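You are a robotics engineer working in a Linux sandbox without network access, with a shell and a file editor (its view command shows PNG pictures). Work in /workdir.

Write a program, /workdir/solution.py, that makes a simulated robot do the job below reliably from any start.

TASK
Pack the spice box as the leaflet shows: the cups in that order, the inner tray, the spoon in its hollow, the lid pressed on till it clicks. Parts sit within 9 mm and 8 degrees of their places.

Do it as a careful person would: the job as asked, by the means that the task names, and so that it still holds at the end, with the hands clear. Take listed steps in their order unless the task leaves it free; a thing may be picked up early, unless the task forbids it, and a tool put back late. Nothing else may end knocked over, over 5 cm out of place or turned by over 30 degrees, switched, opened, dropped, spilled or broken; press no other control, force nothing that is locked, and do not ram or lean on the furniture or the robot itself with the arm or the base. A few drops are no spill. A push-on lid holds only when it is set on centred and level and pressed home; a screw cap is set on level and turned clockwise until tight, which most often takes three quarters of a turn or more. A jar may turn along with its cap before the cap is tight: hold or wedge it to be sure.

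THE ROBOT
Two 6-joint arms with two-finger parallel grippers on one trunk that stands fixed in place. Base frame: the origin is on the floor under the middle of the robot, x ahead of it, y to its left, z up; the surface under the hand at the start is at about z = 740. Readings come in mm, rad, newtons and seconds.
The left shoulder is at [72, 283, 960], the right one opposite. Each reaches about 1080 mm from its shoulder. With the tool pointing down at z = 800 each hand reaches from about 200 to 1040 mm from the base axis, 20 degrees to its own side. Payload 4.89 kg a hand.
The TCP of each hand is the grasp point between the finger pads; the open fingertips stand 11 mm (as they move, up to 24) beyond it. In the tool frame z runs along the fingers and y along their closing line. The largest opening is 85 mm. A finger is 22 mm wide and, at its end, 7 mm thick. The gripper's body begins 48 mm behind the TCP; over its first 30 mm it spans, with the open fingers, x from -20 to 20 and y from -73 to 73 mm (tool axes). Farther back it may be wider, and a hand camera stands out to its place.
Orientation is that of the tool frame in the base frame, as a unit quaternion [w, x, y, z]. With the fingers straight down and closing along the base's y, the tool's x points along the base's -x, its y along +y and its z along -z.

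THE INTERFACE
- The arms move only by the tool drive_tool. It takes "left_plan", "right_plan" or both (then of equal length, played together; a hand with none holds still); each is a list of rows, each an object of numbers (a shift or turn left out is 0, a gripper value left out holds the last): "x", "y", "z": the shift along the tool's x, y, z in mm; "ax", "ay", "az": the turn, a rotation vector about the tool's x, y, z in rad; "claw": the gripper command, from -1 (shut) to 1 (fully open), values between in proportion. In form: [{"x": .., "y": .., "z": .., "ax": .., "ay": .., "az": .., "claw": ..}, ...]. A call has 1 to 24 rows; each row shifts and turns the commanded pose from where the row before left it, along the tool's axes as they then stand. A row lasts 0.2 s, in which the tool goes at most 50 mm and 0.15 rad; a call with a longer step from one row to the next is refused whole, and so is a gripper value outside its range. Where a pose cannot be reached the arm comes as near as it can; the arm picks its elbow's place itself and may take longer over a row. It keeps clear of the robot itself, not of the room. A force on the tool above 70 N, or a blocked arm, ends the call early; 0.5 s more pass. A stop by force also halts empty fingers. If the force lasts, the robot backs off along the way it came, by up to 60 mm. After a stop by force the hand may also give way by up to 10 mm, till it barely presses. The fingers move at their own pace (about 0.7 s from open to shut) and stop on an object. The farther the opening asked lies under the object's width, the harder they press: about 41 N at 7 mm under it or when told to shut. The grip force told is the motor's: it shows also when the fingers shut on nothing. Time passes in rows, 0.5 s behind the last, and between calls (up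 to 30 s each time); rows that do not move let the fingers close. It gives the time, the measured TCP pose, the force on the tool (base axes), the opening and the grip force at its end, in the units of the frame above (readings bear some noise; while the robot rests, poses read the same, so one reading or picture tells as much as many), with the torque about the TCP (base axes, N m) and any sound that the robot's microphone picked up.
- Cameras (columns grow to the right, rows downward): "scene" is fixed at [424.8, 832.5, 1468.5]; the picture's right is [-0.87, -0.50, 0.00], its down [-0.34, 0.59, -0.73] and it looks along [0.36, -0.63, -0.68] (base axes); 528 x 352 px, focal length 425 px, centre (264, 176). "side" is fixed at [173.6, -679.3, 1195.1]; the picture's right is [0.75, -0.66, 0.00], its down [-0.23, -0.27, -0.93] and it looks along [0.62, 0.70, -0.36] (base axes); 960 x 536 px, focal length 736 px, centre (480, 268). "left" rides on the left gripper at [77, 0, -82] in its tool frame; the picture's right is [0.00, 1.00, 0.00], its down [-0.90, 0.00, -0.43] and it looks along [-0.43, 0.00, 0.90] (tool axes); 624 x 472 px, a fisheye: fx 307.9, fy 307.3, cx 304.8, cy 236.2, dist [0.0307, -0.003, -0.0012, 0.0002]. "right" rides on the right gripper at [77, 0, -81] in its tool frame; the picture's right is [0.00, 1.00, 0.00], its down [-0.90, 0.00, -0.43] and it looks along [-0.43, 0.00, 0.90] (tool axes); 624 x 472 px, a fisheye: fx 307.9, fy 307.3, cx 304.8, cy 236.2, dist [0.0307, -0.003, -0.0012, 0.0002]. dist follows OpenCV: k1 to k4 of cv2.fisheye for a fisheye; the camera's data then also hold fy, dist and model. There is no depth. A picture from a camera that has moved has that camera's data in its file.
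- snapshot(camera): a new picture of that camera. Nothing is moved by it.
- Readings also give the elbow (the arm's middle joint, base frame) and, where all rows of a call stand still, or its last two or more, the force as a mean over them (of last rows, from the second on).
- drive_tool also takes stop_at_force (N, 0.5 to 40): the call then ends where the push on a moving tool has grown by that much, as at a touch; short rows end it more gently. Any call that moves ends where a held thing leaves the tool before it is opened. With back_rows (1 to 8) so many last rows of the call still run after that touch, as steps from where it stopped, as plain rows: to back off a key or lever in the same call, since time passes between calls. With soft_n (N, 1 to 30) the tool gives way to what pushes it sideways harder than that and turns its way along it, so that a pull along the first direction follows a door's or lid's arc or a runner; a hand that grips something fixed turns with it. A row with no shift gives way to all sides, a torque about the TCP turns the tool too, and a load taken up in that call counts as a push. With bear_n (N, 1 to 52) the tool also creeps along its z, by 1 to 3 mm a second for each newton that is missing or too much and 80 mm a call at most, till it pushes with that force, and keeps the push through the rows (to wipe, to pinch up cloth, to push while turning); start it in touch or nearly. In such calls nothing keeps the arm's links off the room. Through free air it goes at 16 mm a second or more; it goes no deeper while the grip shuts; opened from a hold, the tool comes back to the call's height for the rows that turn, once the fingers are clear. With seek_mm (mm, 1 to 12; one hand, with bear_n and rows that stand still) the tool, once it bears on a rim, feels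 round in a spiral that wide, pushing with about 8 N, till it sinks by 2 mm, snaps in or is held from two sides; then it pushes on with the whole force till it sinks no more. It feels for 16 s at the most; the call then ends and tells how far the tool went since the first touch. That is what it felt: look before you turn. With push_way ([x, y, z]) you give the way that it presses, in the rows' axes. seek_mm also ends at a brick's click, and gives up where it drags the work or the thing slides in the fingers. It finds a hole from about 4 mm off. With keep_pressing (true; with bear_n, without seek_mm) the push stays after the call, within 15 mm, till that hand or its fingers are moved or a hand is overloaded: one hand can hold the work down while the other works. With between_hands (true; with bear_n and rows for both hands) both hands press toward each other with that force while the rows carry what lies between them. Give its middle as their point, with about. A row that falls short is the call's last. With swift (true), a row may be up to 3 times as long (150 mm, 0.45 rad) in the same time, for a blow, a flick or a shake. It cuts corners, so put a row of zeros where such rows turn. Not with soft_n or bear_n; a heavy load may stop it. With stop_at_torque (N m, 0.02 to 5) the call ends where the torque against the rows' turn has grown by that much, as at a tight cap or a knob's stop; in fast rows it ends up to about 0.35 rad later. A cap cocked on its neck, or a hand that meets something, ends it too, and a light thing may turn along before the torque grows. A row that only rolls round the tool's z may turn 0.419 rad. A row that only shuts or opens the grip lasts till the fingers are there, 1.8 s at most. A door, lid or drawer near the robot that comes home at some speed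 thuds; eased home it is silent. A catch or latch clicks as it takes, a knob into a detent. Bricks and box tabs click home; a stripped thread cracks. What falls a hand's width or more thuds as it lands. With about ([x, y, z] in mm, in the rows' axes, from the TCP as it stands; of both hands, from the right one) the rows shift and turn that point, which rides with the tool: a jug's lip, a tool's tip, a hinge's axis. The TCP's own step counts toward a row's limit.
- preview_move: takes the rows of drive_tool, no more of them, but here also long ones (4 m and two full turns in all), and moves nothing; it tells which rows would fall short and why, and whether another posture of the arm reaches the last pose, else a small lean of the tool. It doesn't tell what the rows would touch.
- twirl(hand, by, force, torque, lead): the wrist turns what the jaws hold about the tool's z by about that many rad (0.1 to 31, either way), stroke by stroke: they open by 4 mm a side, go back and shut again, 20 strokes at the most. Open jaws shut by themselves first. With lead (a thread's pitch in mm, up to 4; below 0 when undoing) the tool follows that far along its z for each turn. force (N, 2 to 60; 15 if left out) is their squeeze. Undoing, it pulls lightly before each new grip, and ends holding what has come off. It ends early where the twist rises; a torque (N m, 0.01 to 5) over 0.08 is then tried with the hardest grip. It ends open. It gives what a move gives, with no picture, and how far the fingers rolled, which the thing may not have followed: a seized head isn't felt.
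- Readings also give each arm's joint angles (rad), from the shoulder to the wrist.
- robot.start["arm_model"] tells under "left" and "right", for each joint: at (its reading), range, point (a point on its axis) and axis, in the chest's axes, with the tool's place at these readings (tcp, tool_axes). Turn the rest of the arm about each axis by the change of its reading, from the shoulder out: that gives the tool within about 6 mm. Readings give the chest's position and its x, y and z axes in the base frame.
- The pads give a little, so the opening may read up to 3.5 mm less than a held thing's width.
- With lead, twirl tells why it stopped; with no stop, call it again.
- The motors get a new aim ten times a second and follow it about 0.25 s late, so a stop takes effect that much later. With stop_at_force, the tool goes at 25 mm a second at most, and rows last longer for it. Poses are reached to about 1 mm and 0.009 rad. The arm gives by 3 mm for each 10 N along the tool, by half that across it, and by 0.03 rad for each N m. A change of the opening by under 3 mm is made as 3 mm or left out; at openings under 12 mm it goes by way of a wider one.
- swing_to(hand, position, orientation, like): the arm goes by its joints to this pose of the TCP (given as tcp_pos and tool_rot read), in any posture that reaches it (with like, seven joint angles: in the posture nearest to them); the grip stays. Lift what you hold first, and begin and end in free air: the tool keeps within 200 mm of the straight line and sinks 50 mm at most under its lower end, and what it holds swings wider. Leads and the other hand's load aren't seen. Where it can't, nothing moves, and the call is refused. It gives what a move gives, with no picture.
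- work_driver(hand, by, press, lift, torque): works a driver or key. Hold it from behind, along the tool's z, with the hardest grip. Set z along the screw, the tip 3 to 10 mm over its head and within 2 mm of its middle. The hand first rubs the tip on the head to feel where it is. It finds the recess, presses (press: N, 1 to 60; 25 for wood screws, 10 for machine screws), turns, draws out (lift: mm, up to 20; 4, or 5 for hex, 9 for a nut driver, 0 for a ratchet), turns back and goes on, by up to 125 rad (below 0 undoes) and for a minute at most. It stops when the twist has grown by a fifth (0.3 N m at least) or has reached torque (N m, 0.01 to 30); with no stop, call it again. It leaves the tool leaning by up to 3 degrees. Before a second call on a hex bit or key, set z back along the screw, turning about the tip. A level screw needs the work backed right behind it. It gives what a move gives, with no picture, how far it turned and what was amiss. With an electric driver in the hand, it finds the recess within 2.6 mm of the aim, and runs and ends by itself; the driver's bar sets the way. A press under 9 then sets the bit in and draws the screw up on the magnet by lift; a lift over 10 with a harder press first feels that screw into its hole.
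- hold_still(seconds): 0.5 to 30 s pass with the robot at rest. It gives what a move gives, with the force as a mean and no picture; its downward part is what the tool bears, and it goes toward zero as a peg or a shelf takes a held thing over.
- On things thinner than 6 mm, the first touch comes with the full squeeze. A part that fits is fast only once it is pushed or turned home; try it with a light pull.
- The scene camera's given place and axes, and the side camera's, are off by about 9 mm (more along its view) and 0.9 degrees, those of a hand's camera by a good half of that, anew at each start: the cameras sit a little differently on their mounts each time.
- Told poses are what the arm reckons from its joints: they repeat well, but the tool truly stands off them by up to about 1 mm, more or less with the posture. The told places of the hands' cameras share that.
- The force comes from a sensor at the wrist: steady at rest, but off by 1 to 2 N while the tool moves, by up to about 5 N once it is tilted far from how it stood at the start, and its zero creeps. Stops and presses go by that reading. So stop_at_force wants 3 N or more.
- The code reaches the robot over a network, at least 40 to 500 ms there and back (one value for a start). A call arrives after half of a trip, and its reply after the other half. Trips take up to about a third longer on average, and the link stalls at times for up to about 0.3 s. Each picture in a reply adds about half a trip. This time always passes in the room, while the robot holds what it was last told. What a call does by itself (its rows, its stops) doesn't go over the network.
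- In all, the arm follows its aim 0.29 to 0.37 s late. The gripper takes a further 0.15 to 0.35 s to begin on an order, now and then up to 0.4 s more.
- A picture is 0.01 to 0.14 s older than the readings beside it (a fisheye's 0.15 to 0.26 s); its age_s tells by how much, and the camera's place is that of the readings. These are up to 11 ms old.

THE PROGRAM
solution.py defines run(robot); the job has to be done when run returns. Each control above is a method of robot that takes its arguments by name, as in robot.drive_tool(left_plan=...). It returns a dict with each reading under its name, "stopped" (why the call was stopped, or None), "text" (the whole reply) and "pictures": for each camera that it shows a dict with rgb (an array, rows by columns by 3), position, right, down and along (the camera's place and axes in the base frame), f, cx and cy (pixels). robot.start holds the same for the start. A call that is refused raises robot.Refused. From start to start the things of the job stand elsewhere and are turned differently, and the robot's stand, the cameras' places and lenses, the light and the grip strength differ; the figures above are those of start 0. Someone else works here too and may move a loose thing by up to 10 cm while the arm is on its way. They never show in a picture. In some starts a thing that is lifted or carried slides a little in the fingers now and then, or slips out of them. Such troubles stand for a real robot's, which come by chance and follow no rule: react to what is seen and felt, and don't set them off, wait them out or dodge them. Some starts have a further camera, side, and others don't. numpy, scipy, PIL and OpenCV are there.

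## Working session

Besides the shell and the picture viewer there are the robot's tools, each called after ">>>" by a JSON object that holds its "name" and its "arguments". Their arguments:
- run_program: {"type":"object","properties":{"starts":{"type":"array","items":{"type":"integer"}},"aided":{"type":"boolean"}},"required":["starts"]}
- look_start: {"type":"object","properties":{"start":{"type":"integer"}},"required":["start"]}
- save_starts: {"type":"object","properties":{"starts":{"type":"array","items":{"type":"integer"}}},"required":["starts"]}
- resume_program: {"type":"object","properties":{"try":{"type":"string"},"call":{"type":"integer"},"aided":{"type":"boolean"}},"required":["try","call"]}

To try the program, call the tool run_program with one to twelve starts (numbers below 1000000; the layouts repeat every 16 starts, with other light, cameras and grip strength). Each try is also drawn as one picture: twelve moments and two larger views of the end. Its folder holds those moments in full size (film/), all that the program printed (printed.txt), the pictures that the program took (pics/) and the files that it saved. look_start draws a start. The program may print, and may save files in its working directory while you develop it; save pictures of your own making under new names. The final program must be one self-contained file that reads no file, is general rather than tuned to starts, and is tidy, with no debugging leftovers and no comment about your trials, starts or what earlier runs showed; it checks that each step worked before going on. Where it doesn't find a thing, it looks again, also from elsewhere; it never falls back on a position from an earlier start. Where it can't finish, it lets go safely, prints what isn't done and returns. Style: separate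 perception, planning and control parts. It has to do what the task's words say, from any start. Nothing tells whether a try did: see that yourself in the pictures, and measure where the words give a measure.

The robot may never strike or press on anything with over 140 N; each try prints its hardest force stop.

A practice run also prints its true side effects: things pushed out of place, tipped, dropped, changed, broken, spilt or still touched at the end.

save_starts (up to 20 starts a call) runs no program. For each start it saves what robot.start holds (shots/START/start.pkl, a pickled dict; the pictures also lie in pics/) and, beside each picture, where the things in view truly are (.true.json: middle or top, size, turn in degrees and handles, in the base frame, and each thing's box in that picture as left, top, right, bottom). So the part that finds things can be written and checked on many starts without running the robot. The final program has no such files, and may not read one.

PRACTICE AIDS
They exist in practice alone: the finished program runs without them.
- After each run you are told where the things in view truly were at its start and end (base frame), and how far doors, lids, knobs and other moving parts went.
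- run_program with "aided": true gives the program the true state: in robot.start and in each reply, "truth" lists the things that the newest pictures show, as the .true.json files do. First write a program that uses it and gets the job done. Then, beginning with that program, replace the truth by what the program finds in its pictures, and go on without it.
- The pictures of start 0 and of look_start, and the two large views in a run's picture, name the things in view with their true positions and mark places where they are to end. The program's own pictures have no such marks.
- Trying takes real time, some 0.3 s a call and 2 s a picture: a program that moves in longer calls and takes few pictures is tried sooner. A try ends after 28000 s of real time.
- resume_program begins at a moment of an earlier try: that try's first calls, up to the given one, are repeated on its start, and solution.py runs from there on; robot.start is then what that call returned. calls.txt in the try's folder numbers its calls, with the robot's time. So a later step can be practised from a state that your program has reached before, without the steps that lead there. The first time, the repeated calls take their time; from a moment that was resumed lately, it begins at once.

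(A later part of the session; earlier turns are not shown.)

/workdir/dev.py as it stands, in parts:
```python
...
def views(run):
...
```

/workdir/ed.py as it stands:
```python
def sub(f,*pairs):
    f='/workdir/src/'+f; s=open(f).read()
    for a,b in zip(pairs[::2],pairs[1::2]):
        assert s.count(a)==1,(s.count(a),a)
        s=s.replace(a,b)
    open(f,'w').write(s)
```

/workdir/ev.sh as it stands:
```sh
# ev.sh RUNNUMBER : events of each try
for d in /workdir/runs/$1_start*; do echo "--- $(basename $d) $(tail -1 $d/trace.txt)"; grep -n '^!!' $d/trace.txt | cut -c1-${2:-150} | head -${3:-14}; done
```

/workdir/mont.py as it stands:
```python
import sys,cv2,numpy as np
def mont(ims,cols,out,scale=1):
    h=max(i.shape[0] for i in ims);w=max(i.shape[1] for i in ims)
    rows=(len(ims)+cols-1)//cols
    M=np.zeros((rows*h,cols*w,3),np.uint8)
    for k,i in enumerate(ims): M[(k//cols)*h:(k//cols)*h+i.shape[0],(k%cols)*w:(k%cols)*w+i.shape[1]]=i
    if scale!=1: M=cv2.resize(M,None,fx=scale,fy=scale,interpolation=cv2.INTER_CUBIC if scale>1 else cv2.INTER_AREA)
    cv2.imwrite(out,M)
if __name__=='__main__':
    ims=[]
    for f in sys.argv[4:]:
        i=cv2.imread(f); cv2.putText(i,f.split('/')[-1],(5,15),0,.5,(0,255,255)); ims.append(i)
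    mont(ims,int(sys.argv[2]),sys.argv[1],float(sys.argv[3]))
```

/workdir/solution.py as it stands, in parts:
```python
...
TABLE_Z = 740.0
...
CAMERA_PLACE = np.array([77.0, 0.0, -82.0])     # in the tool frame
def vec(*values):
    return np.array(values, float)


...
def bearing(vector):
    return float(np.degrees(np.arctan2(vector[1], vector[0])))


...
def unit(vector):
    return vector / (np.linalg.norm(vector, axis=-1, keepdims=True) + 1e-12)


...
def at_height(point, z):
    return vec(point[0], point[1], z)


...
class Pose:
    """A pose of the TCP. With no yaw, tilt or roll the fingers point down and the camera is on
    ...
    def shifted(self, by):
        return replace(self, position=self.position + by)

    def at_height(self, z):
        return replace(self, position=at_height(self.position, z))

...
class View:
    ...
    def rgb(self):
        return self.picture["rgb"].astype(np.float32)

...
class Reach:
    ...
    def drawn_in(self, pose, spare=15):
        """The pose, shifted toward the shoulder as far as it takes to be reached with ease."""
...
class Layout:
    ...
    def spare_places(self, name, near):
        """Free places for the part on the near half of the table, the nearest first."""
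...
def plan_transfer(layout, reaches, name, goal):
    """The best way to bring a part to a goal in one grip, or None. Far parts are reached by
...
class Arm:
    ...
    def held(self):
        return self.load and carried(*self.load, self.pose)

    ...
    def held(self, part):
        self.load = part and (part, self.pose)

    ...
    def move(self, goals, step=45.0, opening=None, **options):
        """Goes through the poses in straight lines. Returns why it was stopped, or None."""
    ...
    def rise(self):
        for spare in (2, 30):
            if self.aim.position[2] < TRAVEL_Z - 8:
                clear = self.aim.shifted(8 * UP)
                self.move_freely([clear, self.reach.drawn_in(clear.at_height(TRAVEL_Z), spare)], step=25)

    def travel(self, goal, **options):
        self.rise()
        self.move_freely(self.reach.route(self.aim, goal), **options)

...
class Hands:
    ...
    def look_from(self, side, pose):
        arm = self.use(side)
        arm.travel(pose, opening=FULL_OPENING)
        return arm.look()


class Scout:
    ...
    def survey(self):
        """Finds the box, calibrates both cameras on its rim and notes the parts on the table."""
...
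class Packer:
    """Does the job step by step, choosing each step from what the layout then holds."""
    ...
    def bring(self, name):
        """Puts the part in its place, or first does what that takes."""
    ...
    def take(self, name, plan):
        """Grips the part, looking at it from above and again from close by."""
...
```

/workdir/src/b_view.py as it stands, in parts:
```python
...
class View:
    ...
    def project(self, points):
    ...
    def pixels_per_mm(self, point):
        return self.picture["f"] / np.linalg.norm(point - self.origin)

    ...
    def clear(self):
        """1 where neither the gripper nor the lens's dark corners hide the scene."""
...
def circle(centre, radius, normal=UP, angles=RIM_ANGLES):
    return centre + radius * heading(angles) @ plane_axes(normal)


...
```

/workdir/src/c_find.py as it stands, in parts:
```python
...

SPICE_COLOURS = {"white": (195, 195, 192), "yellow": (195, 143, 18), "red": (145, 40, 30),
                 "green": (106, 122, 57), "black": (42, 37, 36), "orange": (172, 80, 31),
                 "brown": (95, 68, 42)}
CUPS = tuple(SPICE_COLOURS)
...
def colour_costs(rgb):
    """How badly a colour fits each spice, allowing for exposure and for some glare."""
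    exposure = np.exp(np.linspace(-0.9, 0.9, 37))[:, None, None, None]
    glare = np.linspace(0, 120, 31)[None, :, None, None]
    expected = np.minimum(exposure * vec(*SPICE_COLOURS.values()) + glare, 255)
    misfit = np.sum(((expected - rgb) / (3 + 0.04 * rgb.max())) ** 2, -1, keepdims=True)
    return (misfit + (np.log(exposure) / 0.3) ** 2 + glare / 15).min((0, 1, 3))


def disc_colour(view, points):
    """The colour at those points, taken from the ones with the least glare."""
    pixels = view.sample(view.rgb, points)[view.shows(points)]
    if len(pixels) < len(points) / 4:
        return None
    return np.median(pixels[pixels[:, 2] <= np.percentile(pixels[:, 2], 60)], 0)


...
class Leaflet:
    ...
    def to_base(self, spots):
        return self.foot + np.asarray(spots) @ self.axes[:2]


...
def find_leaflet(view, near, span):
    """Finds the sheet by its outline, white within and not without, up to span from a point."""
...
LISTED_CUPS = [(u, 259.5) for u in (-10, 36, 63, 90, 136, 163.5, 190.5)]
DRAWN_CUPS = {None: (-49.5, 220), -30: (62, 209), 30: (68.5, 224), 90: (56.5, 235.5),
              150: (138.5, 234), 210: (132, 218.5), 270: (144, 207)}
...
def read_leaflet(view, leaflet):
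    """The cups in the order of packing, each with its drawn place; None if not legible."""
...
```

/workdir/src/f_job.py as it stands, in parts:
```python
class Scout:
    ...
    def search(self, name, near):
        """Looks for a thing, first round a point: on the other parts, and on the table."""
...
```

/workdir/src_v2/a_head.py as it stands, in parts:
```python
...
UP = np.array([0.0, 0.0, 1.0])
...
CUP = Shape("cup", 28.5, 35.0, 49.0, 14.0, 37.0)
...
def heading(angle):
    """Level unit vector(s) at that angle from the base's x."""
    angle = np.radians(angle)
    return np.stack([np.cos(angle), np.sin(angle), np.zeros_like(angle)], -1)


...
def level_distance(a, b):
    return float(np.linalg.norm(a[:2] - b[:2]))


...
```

```bash
cd /workdir && python3 - <<'E'
from ed import sub
sub('c_find.py','''SPICE_COLOURS = {"white": (195, 195, 192), "yellow": (195, 143, 18), "red": (145, 40, 30),
                 "green": (106, 122, 57), "black": (42, 37, 36), "orange": (172, 80, 31),
                 "brown": (95, 68, 42)}''','''SPICE_COLOURS = {"white": (165, 166, 164), "yellow": (160, 117, 10), "red": (113, 27, 19),
                 "green": (69, 83, 38), "black": (34, 28, 27), "orange": (150, 66, 15),
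                 "brown": (71, 49, 29)}''',
'''    exposure = np.exp(np.linspace(-0.9, 0.9, 37))[:, None, None, None]
    glare = np.linspace(0, 120, 31)[None, :, None, None]''','''    exposure = np.exp(np.linspace(-1.2, 0.9, 64))[:, None, None, None]
    glare = 120 * np.linspace(0, 1, 25)[None, :, None, None] ** 2''',
'(3 + 0.04 * rgb.max())','(2 + 0.03 * rgb.max())','(np.log(exposure) / 0.3) ** 2 + glare / 15','(np.log(exposure) / 0.4) ** 2 + glare / 20')
E
cat > t9.py <<'E'
from dev import *
import dev,os
from multiprocessing import Pool
def job(run):
    V=views(run); o=[]
    i=[i for i,v in enumerate(V[:30]) if v.tool.tilt>45]
    box=[v.T['box']['centre'] for v in V if 'box' in v.T][0]
    lf=find_leaflet(V[i[0]],vec(*box)+vec(350,0,0),300); v=V[i[1]]; lf=find_leaflet(v,lf.foot,30)
    dots = vec(*product((-4, -3, -2, 2, 3, 4), (-1.5, 0, 1.5, 3)))
    for spots in (LISTED_CUPS,DRAWN_CUPS.values()):
        K=np.array([colour_costs(disc_colour(v, lf.to_base(s + dots))) for s in spots]); r,c=linear_sum_assignment(K); o.append(K[r,c].max().round(1))
    return run,len(i),o,''.join(n[:2] for n in read_leaflet(v,lf) or [])
runs=[r for r in sorted(os.listdir('runs')) if r[:3] in('009','010','013','011')]
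with Pool(2) as p: R=p.map(job,runs)
print(set((r[1],r[3]) for r in R),np.max([r[2] for r in R],0))
E
python3 t9.py
cat > drop.py <<'E'

def run(robot):
    p = Packer(robot); L = p.layout
    p.scout.survey(); p.scout.read_leaflet()
    seed = int(abs(L.box.centre[1]) * 100)
    rng = np.random.default_rng(seed)
    def drop(name, lo, hi):
        plan = plan_transfer(L, p.hands.reaches, name, L.spare_places(name, L.parts[name])[0])
        arm = p.take(name, plan); arm.rise()
        out = unit(at_height(arm.held.centre - L.box.centre, 0))
        d = rng.uniform(lo, hi)
        def over(d): return arm.reach.drawn_in(arm.aim.shifted(at_height(L.box.centre + d * out - arm.held.centre, 0)))
        a, b = over(d + 20), over(d - 60)
        arm.travel(a)
        arm.load = None
        arm.move([b], step=27, opening=arm.opening + 8)
        point = at_height(L.box.centre + d * out, TABLE_Z + 30)
        way = bearing(point - arm.reach.base)
        print('DROPPED', name, round(d))
        for turn, tilt in ((0, -25), (-120, 15), (-60, 15), (0, 15), (60, 15), (120, 15), (170, 15)):
            pose = Pose(point, way + turn, tilt)
            pose = pose.shifted(-pose.axes @ (CAMERA_PLACE + 290 * vec(-0.3, 0, 0.95)))
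            p.hands.look_from(arm.side, arm.reach.drawn_in(pose))
        L.parts.pop(name)
    normal = int(rng.integers(1, 4))
    for i, name in enumerate(L.drawn):
        try:
            if i < normal: p.bring(name)
            else: drop(name, 55, 130)
        except Mishap as m: print(m)
    for name, lo, hi in (('spoon', 80, 130), ('tray', 30, 170) if seed % 2 else ('lid', 30, 170)):
        try: drop(name, lo, hi)
        except Mishap as m: print(m)
E
cat src/*.py drop.py rec.py > solution.py; python3 -c "import solution"
```

```text
multiprocessing.pool.RemoteTraceback: 
"""
Traceback (most recent call last):
  File "/workdir/t9.py", line 8, in job
    lf=find_leaflet(V[i[0]],vec(*box)+vec(350,0,0),300); v=V[i[1]]; lf=find_leaflet(v,lf.foot,30)
                      ~^^^
IndexError: list index out of range
"""

The above exception was the direct cause of the following exception:

Traceback (most recent call last):
  File "/workdir/t9.py", line 14, in <module>
    with Pool(2) as p: R=p.map(job,runs)
                         ~~~~~^^^^^^^^^^
IndexError: list index out of range
```

```bash
cd /workdir && sed -i "s/in('009','010'/in('010'/" t9.py && python3 t9.py
```

```text
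{(2, 'whgrreyebrorbl'), (3, '')} [ 9.8 28.2]
```

>>> {"name": "run_program", "arguments": {"starts": [112,113,114,116,117,119,213,215], "aided": true}}

```text
start 112: the program ran to its end; ended at 454 s after 245 calls; force stops 0; side effects: none; picture: runs/014_start112/film.png
truly, at the start (base frame, mm): round spice box middle [765.0, 116.0, 776.0], turned -79.0 degrees; white salt cup middle [801.0, -374.0, 764.0], turned -177.0 degrees; yellow turmeric cup middle [732.0, 534.0, 764.0], turned 99.0 degrees; red chilli powder cup middle [993.0, -150.0, 764.0], turned 7.0 degrees; green fennel seed cup middle [906.0, -379.0, 764.0], turned -158.0 degrees; black mustard seed cup middle [973.0, 397.0, 764.0], turned -67.0 degrees; orange sambar powder cup middle [835.0, 453.0, 764.0], turned -172.0 degrees; brown cumin cup middle [944.0, 69.0, 764.0], turned -2.0 degrees; inner tray middle [692.0, 351.0, 749.0], turned 179.0 degrees; spice spoon middle [966.0, 508.0, 745.0], turned -122.0 degrees; spice box lid middle [722.0, -153.0, 759.0], turned -18.0 degrees
truly, at the end (base frame, mm): round spice box middle [765.0, 116.0, 776.0], turned -79.0 degrees; white salt cup middle [758.0, 116.0, 768.0], turned -178.0 degrees; yellow turmeric cup middle [759.0, 242.0, 768.0], turned -176.0 degrees; red chilli powder cup middle [802.0, 63.0, 772.0], turned 63.0 degrees; green fennel seed cup middle [736.0, 63.0, 768.0], turned -158.0 degrees; black mustard seed cup middle [839.0, 214.0, 768.0], turned -42.0 degrees; orange sambar powder cup middle [777.0, 175.0, 768.0], turned -168.0 degrees; brown cumin cup middle [819.0, 130.0, 773.0], turned 6.0 degrees; inner tray middle [676.0, 284.0, 776.0], turned -178.0 degrees; spice spoon middle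 [841.0, 318.0, 745.0], turned 94.0 degrees; spice box lid middle [722.0, -153.0, 759.0], turned -18.0 degrees; leaflet middle [1149.0, 100.0, 873.0], turned -90.0 degrees

start 113: the program ran to its end; ended at 478 s after 243 calls; force stops 0; side effects: none; picture: runs/014_start113/film.png
truly, at the start (base frame, mm): round spice box middle [703.0, 163.0, 776.0], turned -4.0 degrees; white salt cup middle [731.0, -305.0, 764.0], turned 27.0 degrees; yellow turmeric cup middle [887.0, 406.0, 764.0], turned -39.0 degrees; red chilli powder cup middle [968.0, -49.0, 764.0], turned -157.0 degrees; green fennel seed cup middle [907.0, -206.0, 764.0], turned -153.0 degrees; black mustard seed cup middle [968.0, 240.0, 764.0], turned -160.0 degrees; orange sambar powder cup middle [911.0, 138.0, 764.0], turned -55.0 degrees; brown cumin cup middle [815.0, -34.0, 764.0], turned -85.0 degrees; inner tray middle [639.0, 438.0, 749.0], turned 48.0 degrees; spice spoon middle [892.0, 530.0, 745.0], turned 163.0 degrees; spice box lid middle [627.0, -90.0, 759.0], turned -125.0 degrees
truly, at the end (base frame, mm): round spice box middle [703.0, 163.0, 776.0], turned -4.0 degrees; white salt cup middle [703.0, 164.0, 768.0], turned 27.0 degrees; yellow turmeric cup middle [791.0, 248.0, 769.0], turned -43.0 degrees; red chilli powder cup middle [919.0, 218.0, 768.0], turned -137.0 degrees; green fennel seed cup middle [674.0, 113.0, 768.0], turned -152.0 degrees; black mustard seed cup middle [828.0, 188.0, 775.0], turned -127.0 degrees; orange sambar powder cup middle [1021.0, 32.0, 768.0], turned 176.0 degrees; brown cumin cup middle [771.0, -26.0, 764.0], turned 7.0 degrees; inner tray middle [696.0, 192.0, 821.0], turned 48.0 degrees; spice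 spoon middle [703.0, 330.0, 745.0], turned 14.0 degrees; spice box lid middle [626.0, -90.0, 759.0], turned -125.0 degrees; leaflet middle [1137.0, 123.0, 873.0], turned -87.0 degrees

start 114: the program ran to its end; ended at 449 s after 219 calls; force stops 0; side effects: none; picture: runs/014_start114/film.png
truly, at the start (base frame, mm): round spice box middle [703.0, 174.0, 776.0], turned -13.0 degrees; white salt cup middle [863.0, -1.0, 764.0], turned 67.0 degrees; yellow turmeric cup middle [926.0, 545.0, 764.0], turned -6.0 degrees; red chilli powder cup middle [972.0, -134.0, 764.0], turned -98.0 degrees; green fennel seed cup middle [914.0, -250.0, 764.0], turned -34.0 degrees; black mustard seed cup middle [891.0, 93.0, 764.0], turned 40.0 degrees; orange sambar powder cup middle [949.0, 182.0, 764.0], turned -94.0 degrees; brown cumin cup middle [712.0, -360.0, 764.0], turned -64.0 degrees; inner tray middle [690.0, 437.0, 749.0], turned 179.0 degrees; spice spoon middle [916.0, 310.0, 745.0], turned 33.0 degrees; spice box lid middle [633.0, -132.0, 759.0], turned -123.0 degrees
truly, at the end (base frame, mm): round spice box middle [703.0, 174.0, 776.0], turned -13.0 degrees; white salt cup middle [699.0, 171.0, 768.0], turned 65.0 degrees; yellow turmeric cup middle [730.0, 229.0, 768.0], turned -14.0 degrees; red chilli powder cup middle [916.0, -88.0, 765.0], turned -99.0 degrees; green fennel seed cup middle [900.0, -207.0, 765.0], turned -20.0 degrees; black mustard seed cup middle [813.0, 123.0, 765.0], turned 47.0 degrees; orange sambar powder cup middle [743.0, 138.0, 772.0], turned 89.0 degrees; brown cumin cup middle [703.0, 119.0, 778.0], turned -44.0 degrees; inner tray middle [690.0, 437.0, 749.0], turned 179.0 degrees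; spice spoon middle [832.0, 267.0, 745.0], turned -163.0 degrees; spice box lid middle [689.0, 128.0, 825.0], turned -120.0 degrees; leaflet middle [1136.0, 106.0, 873.0], turned -90.0 degrees

start 116: the program ran to its end; ended at 390 s after 202 calls; force stops 0; side effects: none; picture: runs/014_start116/film.png
truly, at the start (base frame, mm): round spice box middle [652.0, -58.0, 776.0], turned 84.0 degrees; white salt cup middle [801.0, -475.0, 764.0], turned 140.0 degrees; yellow turmeric cup middle [1009.0, 347.0, 764.0], turned -145.0 degrees; red chilli powder cup middle [846.0, -117.0, 764.0], turned -179.0 degrees; green fennel seed cup middle [976.0, -413.0, 764.0], turned -55.0 degrees; black mustard seed cup middle [891.0, 31.0, 764.0], turned 1.0 degrees; orange sambar powder cup middle [944.0, 205.0, 764.0], turned 85.0 degrees; brown cumin cup middle [957.0, -227.0, 764.0], turned -176.0 degrees; inner tray middle [700.0, 187.0, 749.0], turned -88.0 degrees; spice spoon middle [856.0, 389.0, 745.0], turned -67.0 degrees; spice box lid middle [716.0, -300.0, 759.0], turned -12.0 degrees
truly, at the end (base frame, mm): round spice box middle [652.0, -58.0, 776.0], turned 84.0 degrees; white salt cup middle [639.0, -50.0, 768.0], turned 142.0 degrees; yellow turmeric cup middle [742.0, 43.0, 765.0], turned -139.0 degrees; red chilli powder cup middle [856.0, -109.0, 765.0], turned -168.0 degrees; green fennel seed cup middle [1052.0, -381.0, 765.0], turned -55.0 degrees; black mustard seed cup middle [773.0, -19.0, 765.0], turned -9.0 degrees; orange sambar powder cup middle [733.0, -171.0, 769.0], turned 71.0 degrees; brown cumin cup middle [703.0, -78.0, 779.0], turned -168.0 degrees; inner tray middle [700.0, 187.0, 749.0],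 turned -88.0 degrees; spice spoon middle [686.0, -25.0, 749.0], turned 109.0 degrees; spice box lid middle [717.0, -300.0, 759.0], turned -9.0 degrees

start 117: the program ran to its end; ended at 485 s after 252 calls; force stops 0; side effects: none; picture: runs/014_start117/film.png
truly, at the start (base frame, mm): round spice box middle [683.0, 87.0, 776.0], turned 173.0 degrees; white salt cup middle [895.0, -278.0, 764.0], turned 171.0 degrees; yellow turmeric cup middle [832.0, 245.0, 764.0], turned -90.0 degrees; red chilli powder cup middle [883.0, -109.0, 764.0], turned -153.0 degrees; green fennel seed cup middle [791.0, -450.0, 764.0], turned -125.0 degrees; black mustard seed cup middle [844.0, 409.0, 764.0], turned -128.0 degrees; orange sambar powder cup middle [913.0, 5.0, 764.0], turned -96.0 degrees; brown cumin cup middle [664.0, -330.0, 764.0], turned 136.0 degrees; inner tray middle [650.0, 370.0, 749.0], turned -17.0 degrees; spice spoon middle [908.0, 533.0, 745.0], turned -40.0 degrees; spice box lid middle [706.0, -151.0, 759.0], turned -104.0 degrees
truly, at the end (base frame, mm): round spice box middle [683.0, 85.0, 776.0], turned 173.0 degrees; white salt cup middle [670.0, 96.0, 768.0], turned 177.0 degrees; yellow turmeric cup middle [729.0, 126.0, 768.0], turned -121.0 degrees; red chilli powder cup middle [737.0, 75.0, 772.0], turned -128.0 degrees; green fennel seed cup middle [642.0, 51.0, 772.0], turned -167.0 degrees; black mustard seed cup middle [746.0, 205.0, 765.0], turned -124.0 degrees; orange sambar powder cup middle [800.0, 48.0, 769.0], turned -105.0 degrees; brown cumin cup middle [706.0, 27.0, 772.0], turned 49.0 degrees; inner tray middle [654.0, 248.0, 786.0], turned -15.0 degrees; spice spoon middle [679.0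, 216.0, 745.0], turned 107.0 degrees; spice box lid middle [706.0, -151.0, 759.0], turned -104.0 degrees; leaflet middle [1125.0, 118.0, 873.0], turned -95.0 degrees

start 119: the program ran to its end; ended at 511 s after 251 calls; force stops 0; side effects: none; picture: runs/014_start119/film.png
truly, at the start (base frame, mm): round spice box middle [644.0, 128.0, 776.0], turned -173.0 degrees; white salt cup middle [878.0, 178.0, 764.0], turned 142.0 degrees; yellow turmeric cup middle [657.0, 553.0, 764.0], turned -97.0 degrees; red chilli powder cup middle [929.0, 4.0, 764.0], turned 61.0 degrees; green fennel seed cup middle [826.0, 32.0, 764.0], turned -44.0 degrees; black mustard seed cup middle [913.0, 280.0, 764.0], turned -27.0 degrees; orange sambar powder cup middle [945.0, 379.0, 764.0], turned 36.0 degrees; brown cumin cup middle [777.0, -295.0, 764.0], turned 20.0 degrees; inner tray middle [746.0, 368.0, 749.0], turned -93.0 degrees; spice spoon middle [884.0, 539.0, 745.0], turned 176.0 degrees; spice box lid middle [625.0, -107.0, 759.0], turned 178.0 degrees
truly, at the end (base frame, mm): round spice box middle [645.0, 128.0, 776.0], turned -173.0 degrees; white salt cup middle [635.0, 135.0, 768.0], turned 140.0 degrees; yellow turmeric cup middle [640.0, 251.0, 768.0], turned 180.0 degrees; red chilli powder cup middle [900.0, -17.0, 764.0], turned 70.0 degrees; green fennel seed cup middle [689.0, 90.0, 768.0], turned -34.0 degrees; black mustard seed cup middle [704.0, 131.0, 803.0], turned -76.0 degrees; orange sambar powder cup middle [688.0, 171.0, 768.0], turned 38.0 degrees; brown cumin cup middle [598.0, 93.0, 768.0], turned 22.0 degrees; inner tray middle [715.0, 273.0, 786.0], turned -89.0 degrees; spice spoon middle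 [666.0, 202.0, 771.0], turned 162.0 degrees; spice box lid middle [625.0, -107.0, 759.0], turned 178.0 degrees; leaflet middle [1149.0, 150.0, 873.0], turned -90.0 degrees

start 213: the program ran to its end; ended at 452 s after 252 calls; force stops 0; side effects: none; picture: runs/014_start213/film.png
truly, at the start (base frame, mm): round spice box middle [683.0, 87.0, 776.0], turned 173.0 degrees; white salt cup middle [895.0, -278.0, 764.0], turned 171.0 degrees; yellow turmeric cup middle [832.0, 245.0, 764.0], turned -90.0 degrees; red chilli powder cup middle [883.0, -109.0, 764.0], turned -153.0 degrees; green fennel seed cup middle [791.0, -450.0, 764.0], turned -125.0 degrees; black mustard seed cup middle [844.0, 409.0, 764.0], turned -128.0 degrees; orange sambar powder cup middle [913.0, 5.0, 764.0], turned -96.0 degrees; brown cumin cup middle [664.0, -330.0, 764.0], turned 136.0 degrees; inner tray middle [650.0, 370.0, 749.0], turned -17.0 degrees; spice spoon middle [908.0, 533.0, 745.0], turned -40.0 degrees; spice box lid middle [706.0, -151.0, 759.0], turned -104.0 degrees
truly, at the end (base frame, mm): round spice box middle [683.0, 87.0, 776.0], turned 173.0 degrees; white salt cup middle [664.0, 95.0, 768.0], turned 178.0 degrees; yellow turmeric cup middle [767.0, 175.0, 765.0], turned -81.0 degrees; red chilli powder cup middle [658.0, 28.0, 772.0], turned 175.0 degrees; green fennel seed cup middle [723.0, 52.0, 772.0], turned 146.0 degrees; black mustard seed cup middle [717.0, 138.0, 768.0], turned -111.0 degrees; orange sambar powder cup middle [796.0, 48.0, 769.0], turned -105.0 degrees; brown cumin cup middle [677.0, -35.0, 773.0], turned 135.0 degrees; inner tray middle [676.0, 158.0, 821.0], turned -17.0 degrees; spice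 spoon middle [802.0, 172.0, 768.0], turned 40.0 degrees; spice box lid middle [706.0, -151.0, 759.0], turned -104.0 degrees; leaflet middle [1125.0, 118.0, 873.0], turned -95.0 degrees

start 215: the program ran to its end; ended at 400 s after 212 calls; force stops 0; side effects: none; picture: runs/014_start215/film.png
truly, at the start (base frame, mm): round spice box middle [644.0, 128.0, 776.0], turned -173.0 degrees; white salt cup middle [878.0, 178.0, 764.0], turned 142.0 degrees; yellow turmeric cup middle [657.0, 553.0, 764.0], turned -97.0 degrees; red chilli powder cup middle [929.0, 4.0, 764.0], turned 61.0 degrees; green fennel seed cup middle [826.0, 32.0, 764.0], turned -44.0 degrees; black mustard seed cup middle [913.0, 280.0, 764.0], turned -27.0 degrees; orange sambar powder cup middle [945.0, 379.0, 764.0], turned 36.0 degrees; brown cumin cup middle [777.0, -295.0, 764.0], turned 20.0 degrees; inner tray middle [746.0, 368.0, 749.0], turned -93.0 degrees; spice spoon middle [884.0, 539.0, 745.0], turned 176.0 degrees; spice box lid middle [625.0, -107.0, 759.0], turned 178.0 degrees
truly, at the end (base frame, mm): round spice box middle [645.0, 128.0, 776.0], turned -173.0 degrees; white salt cup middle [628.0, 135.0, 768.0], turned 148.0 degrees; yellow turmeric cup middle [658.0, 554.0, 765.0], turned -104.0 degrees; red chilli powder cup middle [698.0, 102.0, 768.0], turned 68.0 degrees; green fennel seed cup middle [615.0, 77.0, 768.0], turned -45.0 degrees; black mustard seed cup middle [661.0, 181.0, 772.0], turned -92.0 degrees; orange sambar powder cup middle [948.0, 373.0, 765.0], turned 35.0 degrees; brown cumin cup middle [678.0, 13.0, 769.0], turned 13.0 degrees; inner tray middle [707.0, 272.0, 788.0], turned -90.0 degrees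; spice spoon middle [642.0, 291.0, 745.0], turned 133.0 degrees; spice box lid middle [625.0, -107.0, 759.0], turned 178.0 degrees; leaflet middle [1149.0, 150.0, 873.0], turned -90.0 degrees
```

```bash
cd /workdir && cat > drops.py <<'E'
from dev import *
import re,os
def drops(prefix='014'):
    out=[]
    for r in sorted(os.listdir('runs')):
        if not r.startswith(prefix): continue
        V=views(r); lines=open(f'runs/{r}/trace.txt').read().split('\n')
        for k,l in enumerate(lines):
            if 'DROPPED' in l:
                n,d=l.split()[2:4]
                idx=[int(m.group(1)) for m in (re.search(r'^  #\d+ view (\d+)',x) for x in lines[k:]) if m][:7]
                vs=[V[i] for i in idx if abs(V[i].tool.tilt)>10 and V[i].opening>80]
                T=[v.T[n] for v in vs if n in v.T]
                out.append(dict(run=r,name=n,d=int(d),views=vs,idx=idx,T=T))
    return out
if __name__=='__main__':
    for k,D in enumerate(drops()):
        T=D['T']; b=[v.T['box']['centre'] for v in D['views'] if 'box' in v.T]
        if not T or not b: print(k,D['run'],D['name'],'unseen',len(D['views'])); continue
        print(k,D['run'][-3:],D['name'],D['d'],'n',len(D['views']),'r %.0f z %.0f tilt %d moved %.0f'%(level_distance(vec(*T[-1]['centre']),vec(*b[0])),T[-1]['centre'][2],T[-1]['tilt'],np.linalg.norm(vec(*T[-1]['centre'])-T[0]['centre'])))
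E
python3 drops.py; bash ev.sh 014 110 40| grep -v 'DROPPED\|thud'
```

```text
0 112 red 56 n 7 r 64 z 775 tilt 81 moved 0
1 112 yellow 98 n 7 r 126 z 769 tilt 90 moved 0
2 112 brown 60 n 7 r 54 z 773 tilt 90 moved 0
3 112 orange 66 n 7 r 60 z 768 tilt 0 moved 0
4 112 black 81 n 7 r 123 z 769 tilt 90 moved 0
5 112 spoon 123 n 7 r 216 z 745 tilt 180 moved 0
6 112 tray 130 n 7 r 190 z 776 tilt 19 moved 0
7 113 red 100 n 7 r 124 z 769 tilt 90 moved 0
8 113 yellow 110 n 7 r 122 z 769 tilt 90 moved 0
9 113 brown 124 n 7 r 202 z 764 tilt 147 moved 0
10 113 orange 97 n 7 r 344 z 768 tilt 90 moved 0
11 113 black 116 n 7 r 127 z 775 tilt 41 moved 0
12 113 spoon 116 n 7 r 167 z 745 tilt 0 moved 0
13 113 tray 36 n 7 r 30 z 821 tilt 14 moved 0
14 114 yellow 59 n 7 r 61 z 768 tilt 0 moved 0
15 114 brown 73 n 7 r 52 z 778 tilt 69 moved 0
16 114 orange 89 n 7 r 54 z 772 tilt 90 moved 0
17 114 black 113 n 7 r 121 z 765 tilt 0 moved 0
18 114 spoon 99 n 7 r 159 z 745 tilt 180 moved 0
19 114 lid 60 n 7 r 48 z 825 tilt 11 moved 0
20 116 yellow 128 n 7 r 135 z 765 tilt 0 moved 0
21 116 brown 76 n 7 r 55 z 780 tilt 57 moved 0
22 116 orange 99 n 7 r 145 z 769 tilt 90 moved 0
23 116 black 127 n 7 r 127 z 765 tilt 0 moved 0
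24 116 spoon 80 n 7 r 47 z 749 tilt 0 moved 0
25 117 green 76 n 7 r 53 z 772 tilt 90 moved 0
26 117 red 73 n 7 r 49 z 773 tilt 90 moved 0
27 117 yellow 67 n 7 r 57 z 801 tilt 63 moved 0
28 117 brown 73 n 7 r 61 z 772 tilt 90 moved 0
29 117 orange 84 n 7 r 123 z 769 tilt 90 moved 0
30 117 black 127 n 7 r 140 z 765 tilt 0 moved 0
31 117 spoon 91 n 7 r 131 z 745 tilt 0 moved 0
32 117 tray 122 n 7 r 166 z 786 tilt 27 moved 0
33 119 green 62 n 7 r 56 z 768 tilt 0 moved 0
34 119 red 90 n 7 r 90 z 836 tilt 0 moved 0
35 119 yellow 105 n 7 r 123 z 769 tilt 90 moved 0
36 119 brown 82 n 7 r 53 z 768 tilt 147 moved 0
37 119 orange 85 n 7 r 91 z 836 tilt 0 moved 0
38 119 black 68 n 7 r 60 z 806 tilt 75 moved 0
39 119 spoon 96 n 7 r 77 z 771 tilt 34 moved 0
40 119 tray 129 n 7 r 161 z 786 tilt 28 moved 0
41 213 green 59 n 7 r 56 z 773 tilt 90 moved 0
42 213 red 79 n 7 r 22 z 811 tilt 21 moved 0
43 213 yellow 130 n 7 r 122 z 765 tilt 0 moved 0
44 213 brown 108 n 7 r 122 z 773 tilt 24 moved 0
45 213 orange 84 n 7 r 120 z 769 tilt 90 moved 0
46 213 black 73 n 7 r 61 z 768 tilt 0 moved 0
47 213 spoon 117 n 7 r 146 z 768 tilt 66 moved 0
48 213 tray 78 n 7 r 71 z 821 tilt 0 moved 0
49 215 red 63 n 7 r 58 z 768 tilt 0 moved 0
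50 215 brown 102 n 7 r 120 z 769 tilt 90 moved 0
51 215 black 81 n 7 r 55 z 772 tilt 90 moved 0
52 215 spoon 102 n 7 r 163 z 745 tilt 180 moved 0
53 215 tray 84 n 7 r 157 z 788 tilt 28 moved 0
--- 014_start112 cpu 19.737759712
--- 014_start113 cpu 20.579335091
--- 014_start114 cpu 20.090149111
98:!! the part slipped out of the fingers
105:!! the red cup is not where it was seen
--- 014_start116 cpu 19.895784726
90:!! the green cup is not where it was seen
103:!! the part slipped out of the fingers
258:!! the part slipped out of the fingers
--- 014_start117 cpu 19.978475156
--- 014_start119 cpu 20.914372851
--- 014_start213 cpu 20.205606268
--- 014_start215 cpu 22.468607782
147:!! the part slipped out of the fingers
188:!! the part slipped out of the fingers
```

```bash
cd /workdir && cat > sd.py <<'E'
from drops import *
Ds=drops();ims=[]
def crop(v,c,half,size=200,im=None):
    u=v.project(vec(*c)); s=half*v.pixels_per_mm(vec(*c))
    M=np.array([[size/2/s,0,size/2-u[0]*size/2/s],[0,size/2/s,size/2-u[1]*size/2/s]])
    return cv2.warpAffine(bgr(v) if im is None else im,M,(size,size),flags=cv2.INTER_CUBIC)
if __name__=='__main__':
    for k in eval('['+sys.argv[1]+']'):
        D=Ds[k]
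        for v in D['views']:
            im=crop(v,D['T'][-1]['centre'],150 if D['name'] in('tray','lid') else 75); cv2.putText(im,'%d %s'%(k,D['name']),(3,14),0,.5,(0,255,255),1); ims.append(im)
    mont(ims,7,'v/a.png',1)
E
python3 sd.py 1,2,9,16,21,38,5
```

```text
(no output)
```

View /workdir/v/a.png

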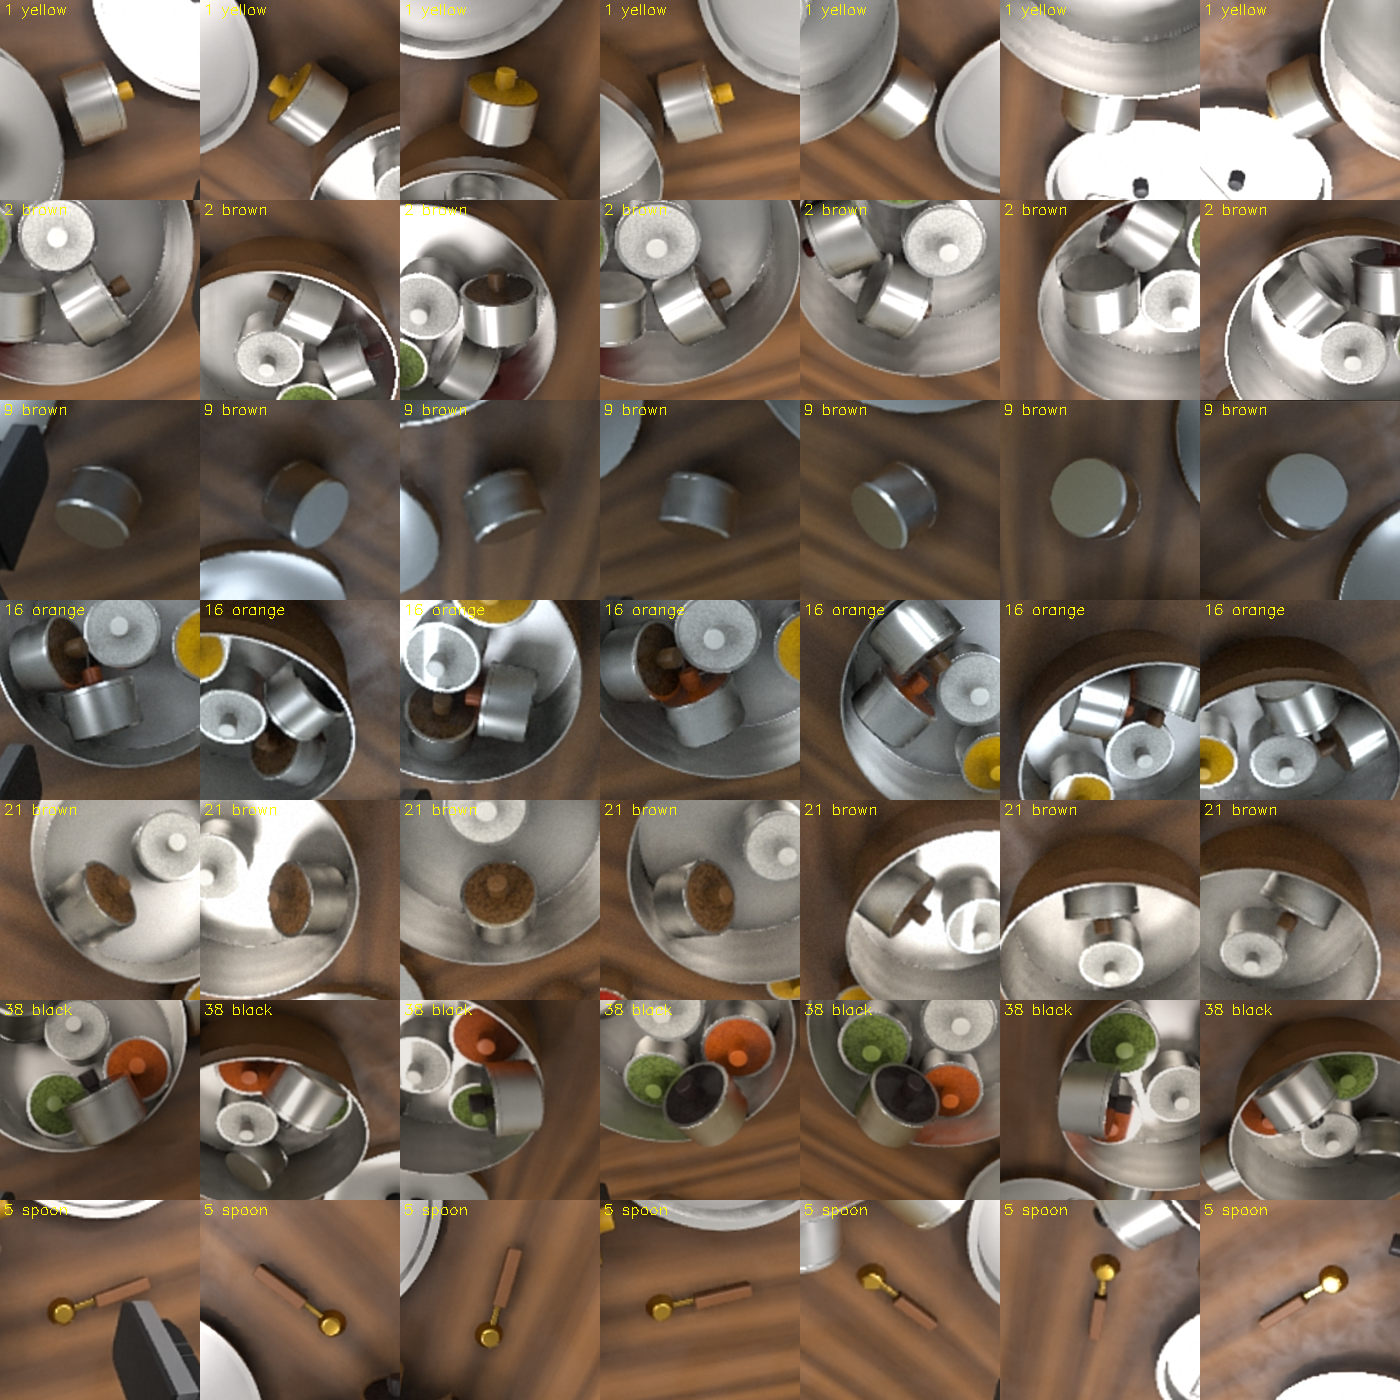

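```bash
cd /workdir && python3 sd.py 6,13,19,32,12; grep -h -B1 'held thing left' runs/0{09,10,11,13,14}_*/trace.txt | grep -v '^--' | cut -c1-120 | grep 'held\| w ' | awk '{print $3,$4,$5,$6,$7,$8, $(NF-8),$(NF-7),$(NF-6),$(NF-5),$(NF-4),$(NF-3)}' | grep -i 'row' | head -30
```

```text
r 7 [921.0, -284.0, 895.3] F in row 7 (right hand): the
r 7 [966.3, -303.1, 879.9] F in row 5 (right hand): the
r 16 [690.0, -212.7, 894.8] F in row 12 (right hand): the
l 7 [841.6, -55.0, 895.1] F in row 7 (left hand): the
l 10 [737.6, 200.4, 895.3] F in row 8 (left hand): the
l 8 [638.4, 438.0, 854.7] F in row 5 (left hand): the
l 19 [727.9, 196.7, 893.6] F in row 9 (left hand): the
l 12 [790.8, 184.1, 895.0] F in row 5 (left hand): the
r 15 [849.2, -151.1, 894.9] F in row 4 (right hand): the
r 7 [844.7, -116.0, 894.4] F in row 6 (right hand): the
r 8 [716.4, -299.3, 879.8] F in row 6 (right hand): the
l 7 [657.3, 554.2, 893.8] F in row 6 (left hand): the
l 7 [945.1, 378.4, 895.5] F in row 7 (left hand): the
```

View /workdir/v/a.png

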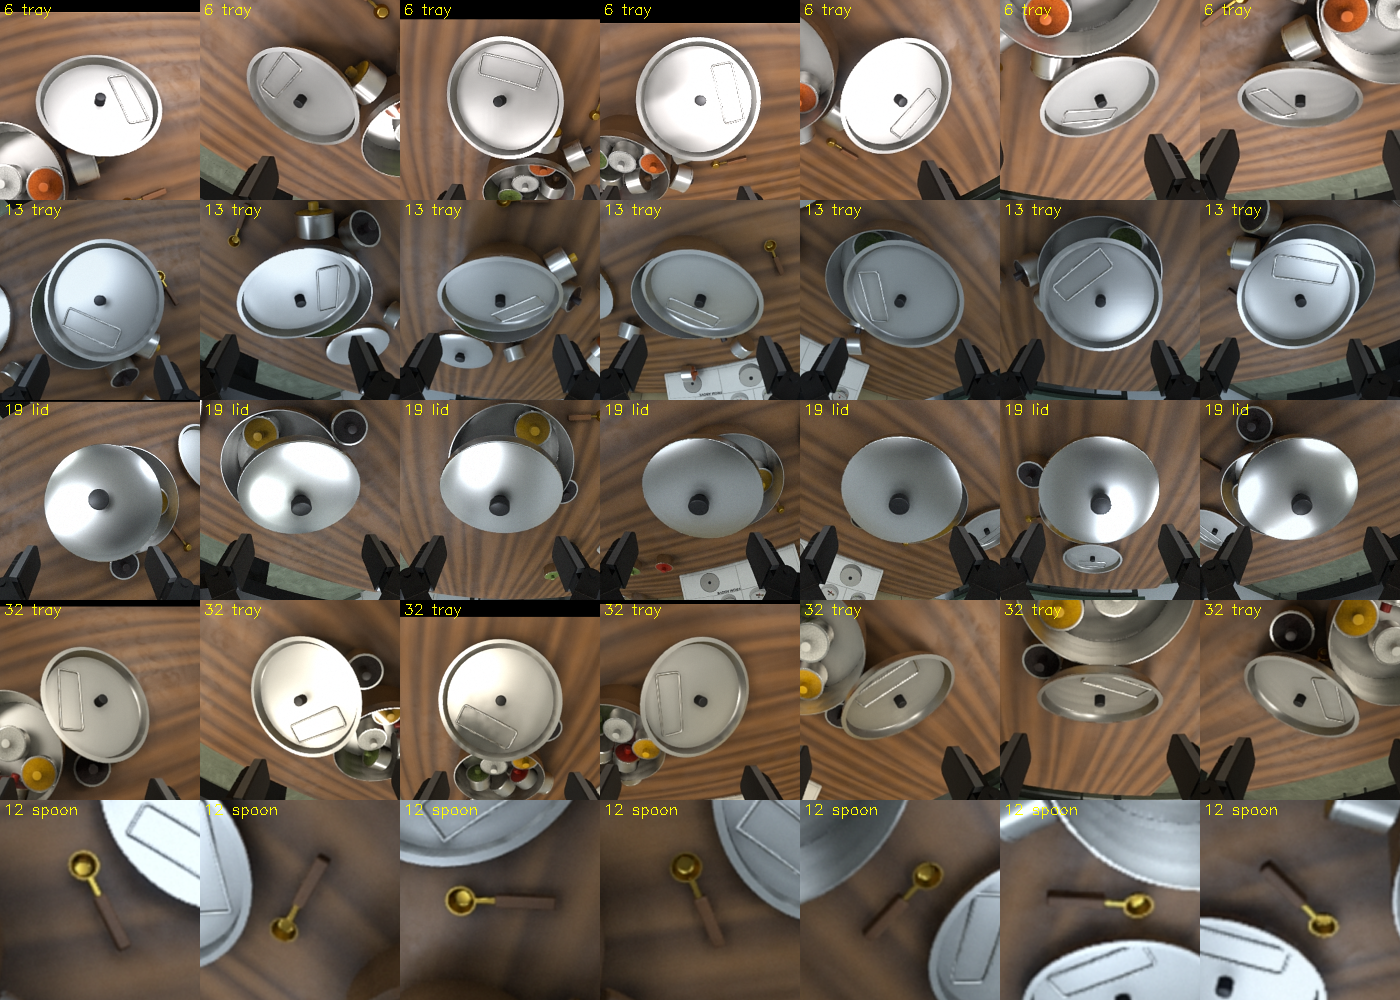

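```bash
cd /workdir && cat > tum.py <<'E'
from drops import *
from multiprocessing import Pool
EDGE_WAYS=12
def edge_map(view):
    image=np.log(cv2.GaussianBlur(view.rgb,(0,0),0.8)+15)
    slope=(cv2.Sobel(image,-1,1,0)+1j*cv2.Sobel(image,-1,0,1))/8
    slope=np.take_along_axis(slope,abs(slope).argmax(2)[...,None],2)
    ways=(np.arange(EDGE_WAYS)+0.5)*np.pi/EDGE_WAYS
    s=abs(slope)**2
    return (s/(s+C0**2)*np.sin(np.angle(slope)-ways)**16*view.clear[...,None]).astype(np.float32)
C0=0.04
HALF=heading(np.linspace(0,180,9))*1.02
OUT=np.concatenate([HALF+UP,[HALF[-1]],HALF[::-1]-UP,[HALF[0]],HALF*vec(1,-1,0)+UP]).astype('f4')
def outline(view,middles,normals,radius,height,pts=OUT):
    sight=view.origin-middles
    axis=normals*np.sign(np.sum(normals*sight,1))[:,None]
    side=unit(np.cross(axis,sight))
    return middles[:,None]+pts@np.stack([radius*side,radius*np.cross(side,axis),height/2*axis],1)
def support(view,E,lines):
    px=view.project(lines).astype('f4')
    d=np.diff(px,axis=1); m=(px[:,1:]+px[:,:-1]+1)/2
    way=np.floor(np.arctan2(d[...,1],d[...,0])*(EDGE_WAYS/np.pi)).astype(int)%EDGE_WAYS
    c=np.clip(m[...,0],0,E.shape[1]-1).astype(int); r=np.clip(m[...,1],0,E.shape[0]-1).astype(int)
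    return E[r,c,way].mean(1)
def scores(views,maps,shape,P,N,knob):
    out=[]
    for v,E in zip(views,maps):
        s=support(v,E,outline(v,P,N,shape.radius,shape.rim_height))
        if knob:
            k=support(v,E,outline(v,P+shape.top_height/2*N,N,shape.grip_width/2,shape.top_height-shape.rim_height,OUT[::2]))
            seen=np.sum(N*unit(v.origin-P),1)>-0.15
            s=np.where(seen,0.75*s+0.25*k,0.92*s)
        out.append(s)
    return np.sort(out,0)[2:].mean(0)
def sphere(n):
    z=1-(np.arange(n)+0.5)*2/n
    return heading(np.arange(n)*137.5)*np.sqrt(1-z*z)[:,None]+z[:,None]*UP
def depth(shape,N):
    s=np.hypot(N[...,0],N[...,1])
    return np.maximum(shape.radius*s+shape.rim_height/2*abs(N[...,2]),shape.grip_width/2*s-(shape.top_height-shape.rim_height/2)*N[...,2])
def find(views,shape,near,box,others):
    step=shape.radius/3
    line=np.arange(-170,171,step)
    G=vec(*product(line,line,np.arange(0,78,step)))+at_height(near,TABLE_Z+2)
    G=G[(np.linalg.norm(G[:,:2]-near[:2],axis=1)<170)&((G[:,2]<TABLE_Z+3)|(np.linalg.norm(G[:,:2]-box[:2],axis=1)<100))]
    S=sphere(100)
    N=np.tile(S,(len(G),1)); P=np.repeat(G,len(S),0)+depth(shape,N)[:,None]*UP
    maps=[edge_map(v) for v in views]; rng=np.random.default_rng(0)
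    for lvl,(tol,keep) in enumerate(((0.6,3000),(0.4,1000),(0.25,300),(0.15,100),(0.08,30),(0.04,10),(0.02,1))):
        if lvl:
            P=np.concatenate([P,(P+rng.normal(0,tol*step,(24,*P.shape))).reshape(-1,3)]); N=np.concatenate([N,unit(N+rng.normal(0,tol/3,(24,*N.shape))).reshape(-1,3)])
        ok=(np.linalg.norm(P[:,None]-others,axis=2).min(1)>35)&(P[:,2]-depth(shape,N)>TABLE_Z-4)
        P,N=P[ok],N[ok]
        sp=[]
        for v,E in zip(views,maps):
            k=2*round(tol*step*v.pixels_per_mm(near))+1
            sp.append(cv2.dilate(E,cv2.getStructuringElement(cv2.MORPH_ELLIPSE,(k,k))))
        s=np.concatenate([scores(views,sp,shape,P[i:i+3000],N[i:i+3000],lvl>0) for i in range(0,len(P),3000)])
        o=np.argsort(-s)[:keep]; P,N=P[o],N[o]
    return P[0],N[0],s[o[0]]
def job(k):
    D=Ds[k]; T={}
    for v in D['views']: T.update(v.T)
    t=T[D['name']]; c=vec(*t['centre']); box=vec(*T['box']['centre'])
    others=vec(*[T[n]['centre'] for n in CUPS if n in T and n!=D['name']])
    t0=time.time()
    P,N,s=find(D['views'],CUP,c+vec(30,-40,0),box,others)
    return '%d %s tilt %d: err %.1f lean %.0f score %.2f  %.0fs'%(k,D['name'],t['tilt'],np.linalg.norm(P+7*N-c),np.degrees(np.arccos(N[2])),s,time.time()-t0)
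if __name__=='__main__':
    Ds=drops()
    ks=eval('['+sys.argv[1]+']') if len(sys.argv)>1 else [k for k,D in enumerate(Ds) if D['name'] in CUPS and (D['T'][-1]['tilt']>5 or D['T'][-1]['centre'][2]>800)]
    with Pool(2) as p:
        for r in p.imap(job,ks): print(r,flush=True)
E
export OMP_NUM_THREADS=1 OPENBLAS_NUM_THREADS=1; timeout 570 python3 tum.py
```

```text
0 red tilt 81: err 2.2 lean 82 score 0.41  10s
1 yellow tilt 90: err 3.4 lean 92 score 0.54  11s
2 brown tilt 90: err 2.0 lean 89 score 0.48  10s
4 black tilt 90: err 13.7 lean 91 score 0.51  9s
7 red tilt 90: err 1.5 lean 91 score 0.50  8s
8 yellow tilt 90: err 1.6 lean 89 score 0.56  9s
9 brown tilt 147: err 1.2 lean 148 score 0.52  7s
10 orange tilt 90: err 0.8 lean 92 score 0.41  6s
11 black tilt 41: err 12.5 lean 142 score 0.60  11s
15 brown tilt 69: err 3.2 lean 69 score 0.47  10s
16 orange tilt 90: err 2.9 lean 87 score 0.44  10s
21 brown tilt 57: err 2.6 lean 60 score 0.45  10s
22 orange tilt 90: err 3.1 lean 89 score 0.29  8s
25 green tilt 90: err 1.1 lean 91 score 0.44  10s
26 red tilt 90: err 2.1 lean 92 score 0.44  10s
27 yellow tilt 63: err 1.4 lean 60 score 0.48  12s
28 brown tilt 90: err 2.1 lean 87 score 0.41  9s
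29 orange tilt 90: err 1.5 lean 91 score 0.50  8s
34 red tilt 0: err 1.2 lean 3 score 0.61  9s
35 yellow tilt 90: err 1.0 lean 90 score 0.51  10s
36 brown tilt 147: err 3.7 lean 148 score 0.45  10s
37 orange tilt 0: err 0.2 lean 1 score 0.63  9s
38 black tilt 75: err 0.6 lean 76 score 0.50  10s
41 green tilt 90: err 1.9 lean 90 score 0.44  10s
42 red tilt 21: err 0.9 lean 20 score 0.60  10s
44 brown tilt 24: err 0.9 lean 22 score 0.61  8s
45 orange tilt 90: err 2.3 lean 92 score 0.50  7s
50 brown tilt 90: err 14.3 lean 88 score 0.51  8s
51 black tilt 90: err 0.7 lean 90 score 0.43  10s
```

```bash
cd /workdir && python3 - <<'E'
s=open('tum.py').read()
s=s.replace("""    return '%d %s tilt""","""    pickle.dump((P,N),open('/tmp/fit%d.pkl'%k,'wb'))
    return '%d %s tilt""")
open('tum.py','w').write(s)
E
export OMP_NUM_THREADS=1 OPENBLAS_NUM_THREADS=1; python3 tum.py 1,4,11,22,50,36; cat > so.py <<'E'
from tum import *
from sd import crop,Ds
ims=[]
for k in eval('['+sys.argv[1]+']'):
    D=Ds[k];P,N=pickle.load(open('/tmp/fit%d.pkl'%k,'rb'))
    for v in D['views']:
        im=crop(v,P,50); u=v.project(P); s=100/(50*v.pixels_per_mm(P))
        for L in (outline(v,P[None],N[None],28.5,35),outline(v,P[None]+24.5*N,N[None],7,14)):
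            for q in (v.project(L[0])-u)*s+100: cv2.circle(im,(round(q[0]),round(q[1])),1,(0,255,0),-1)
        ims.append(im)
mont(ims,7,'v/a.png',1)
E
python3 so.py 1,4,11,22,50,36
```

```text
1 yellow tilt 90: err 3.4 lean 92 score 0.54  13s
4 black tilt 90: err 13.7 lean 91 score 0.51  12s
11 black tilt 41: err 12.5 lean 142 score 0.60  11s
22 orange tilt 90: err 3.1 lean 89 score 0.29  8s
50 brown tilt 90: err 14.3 lean 88 score 0.51  8s
36 brown tilt 147: err 3.7 lean 148 score 0.45  11s
```

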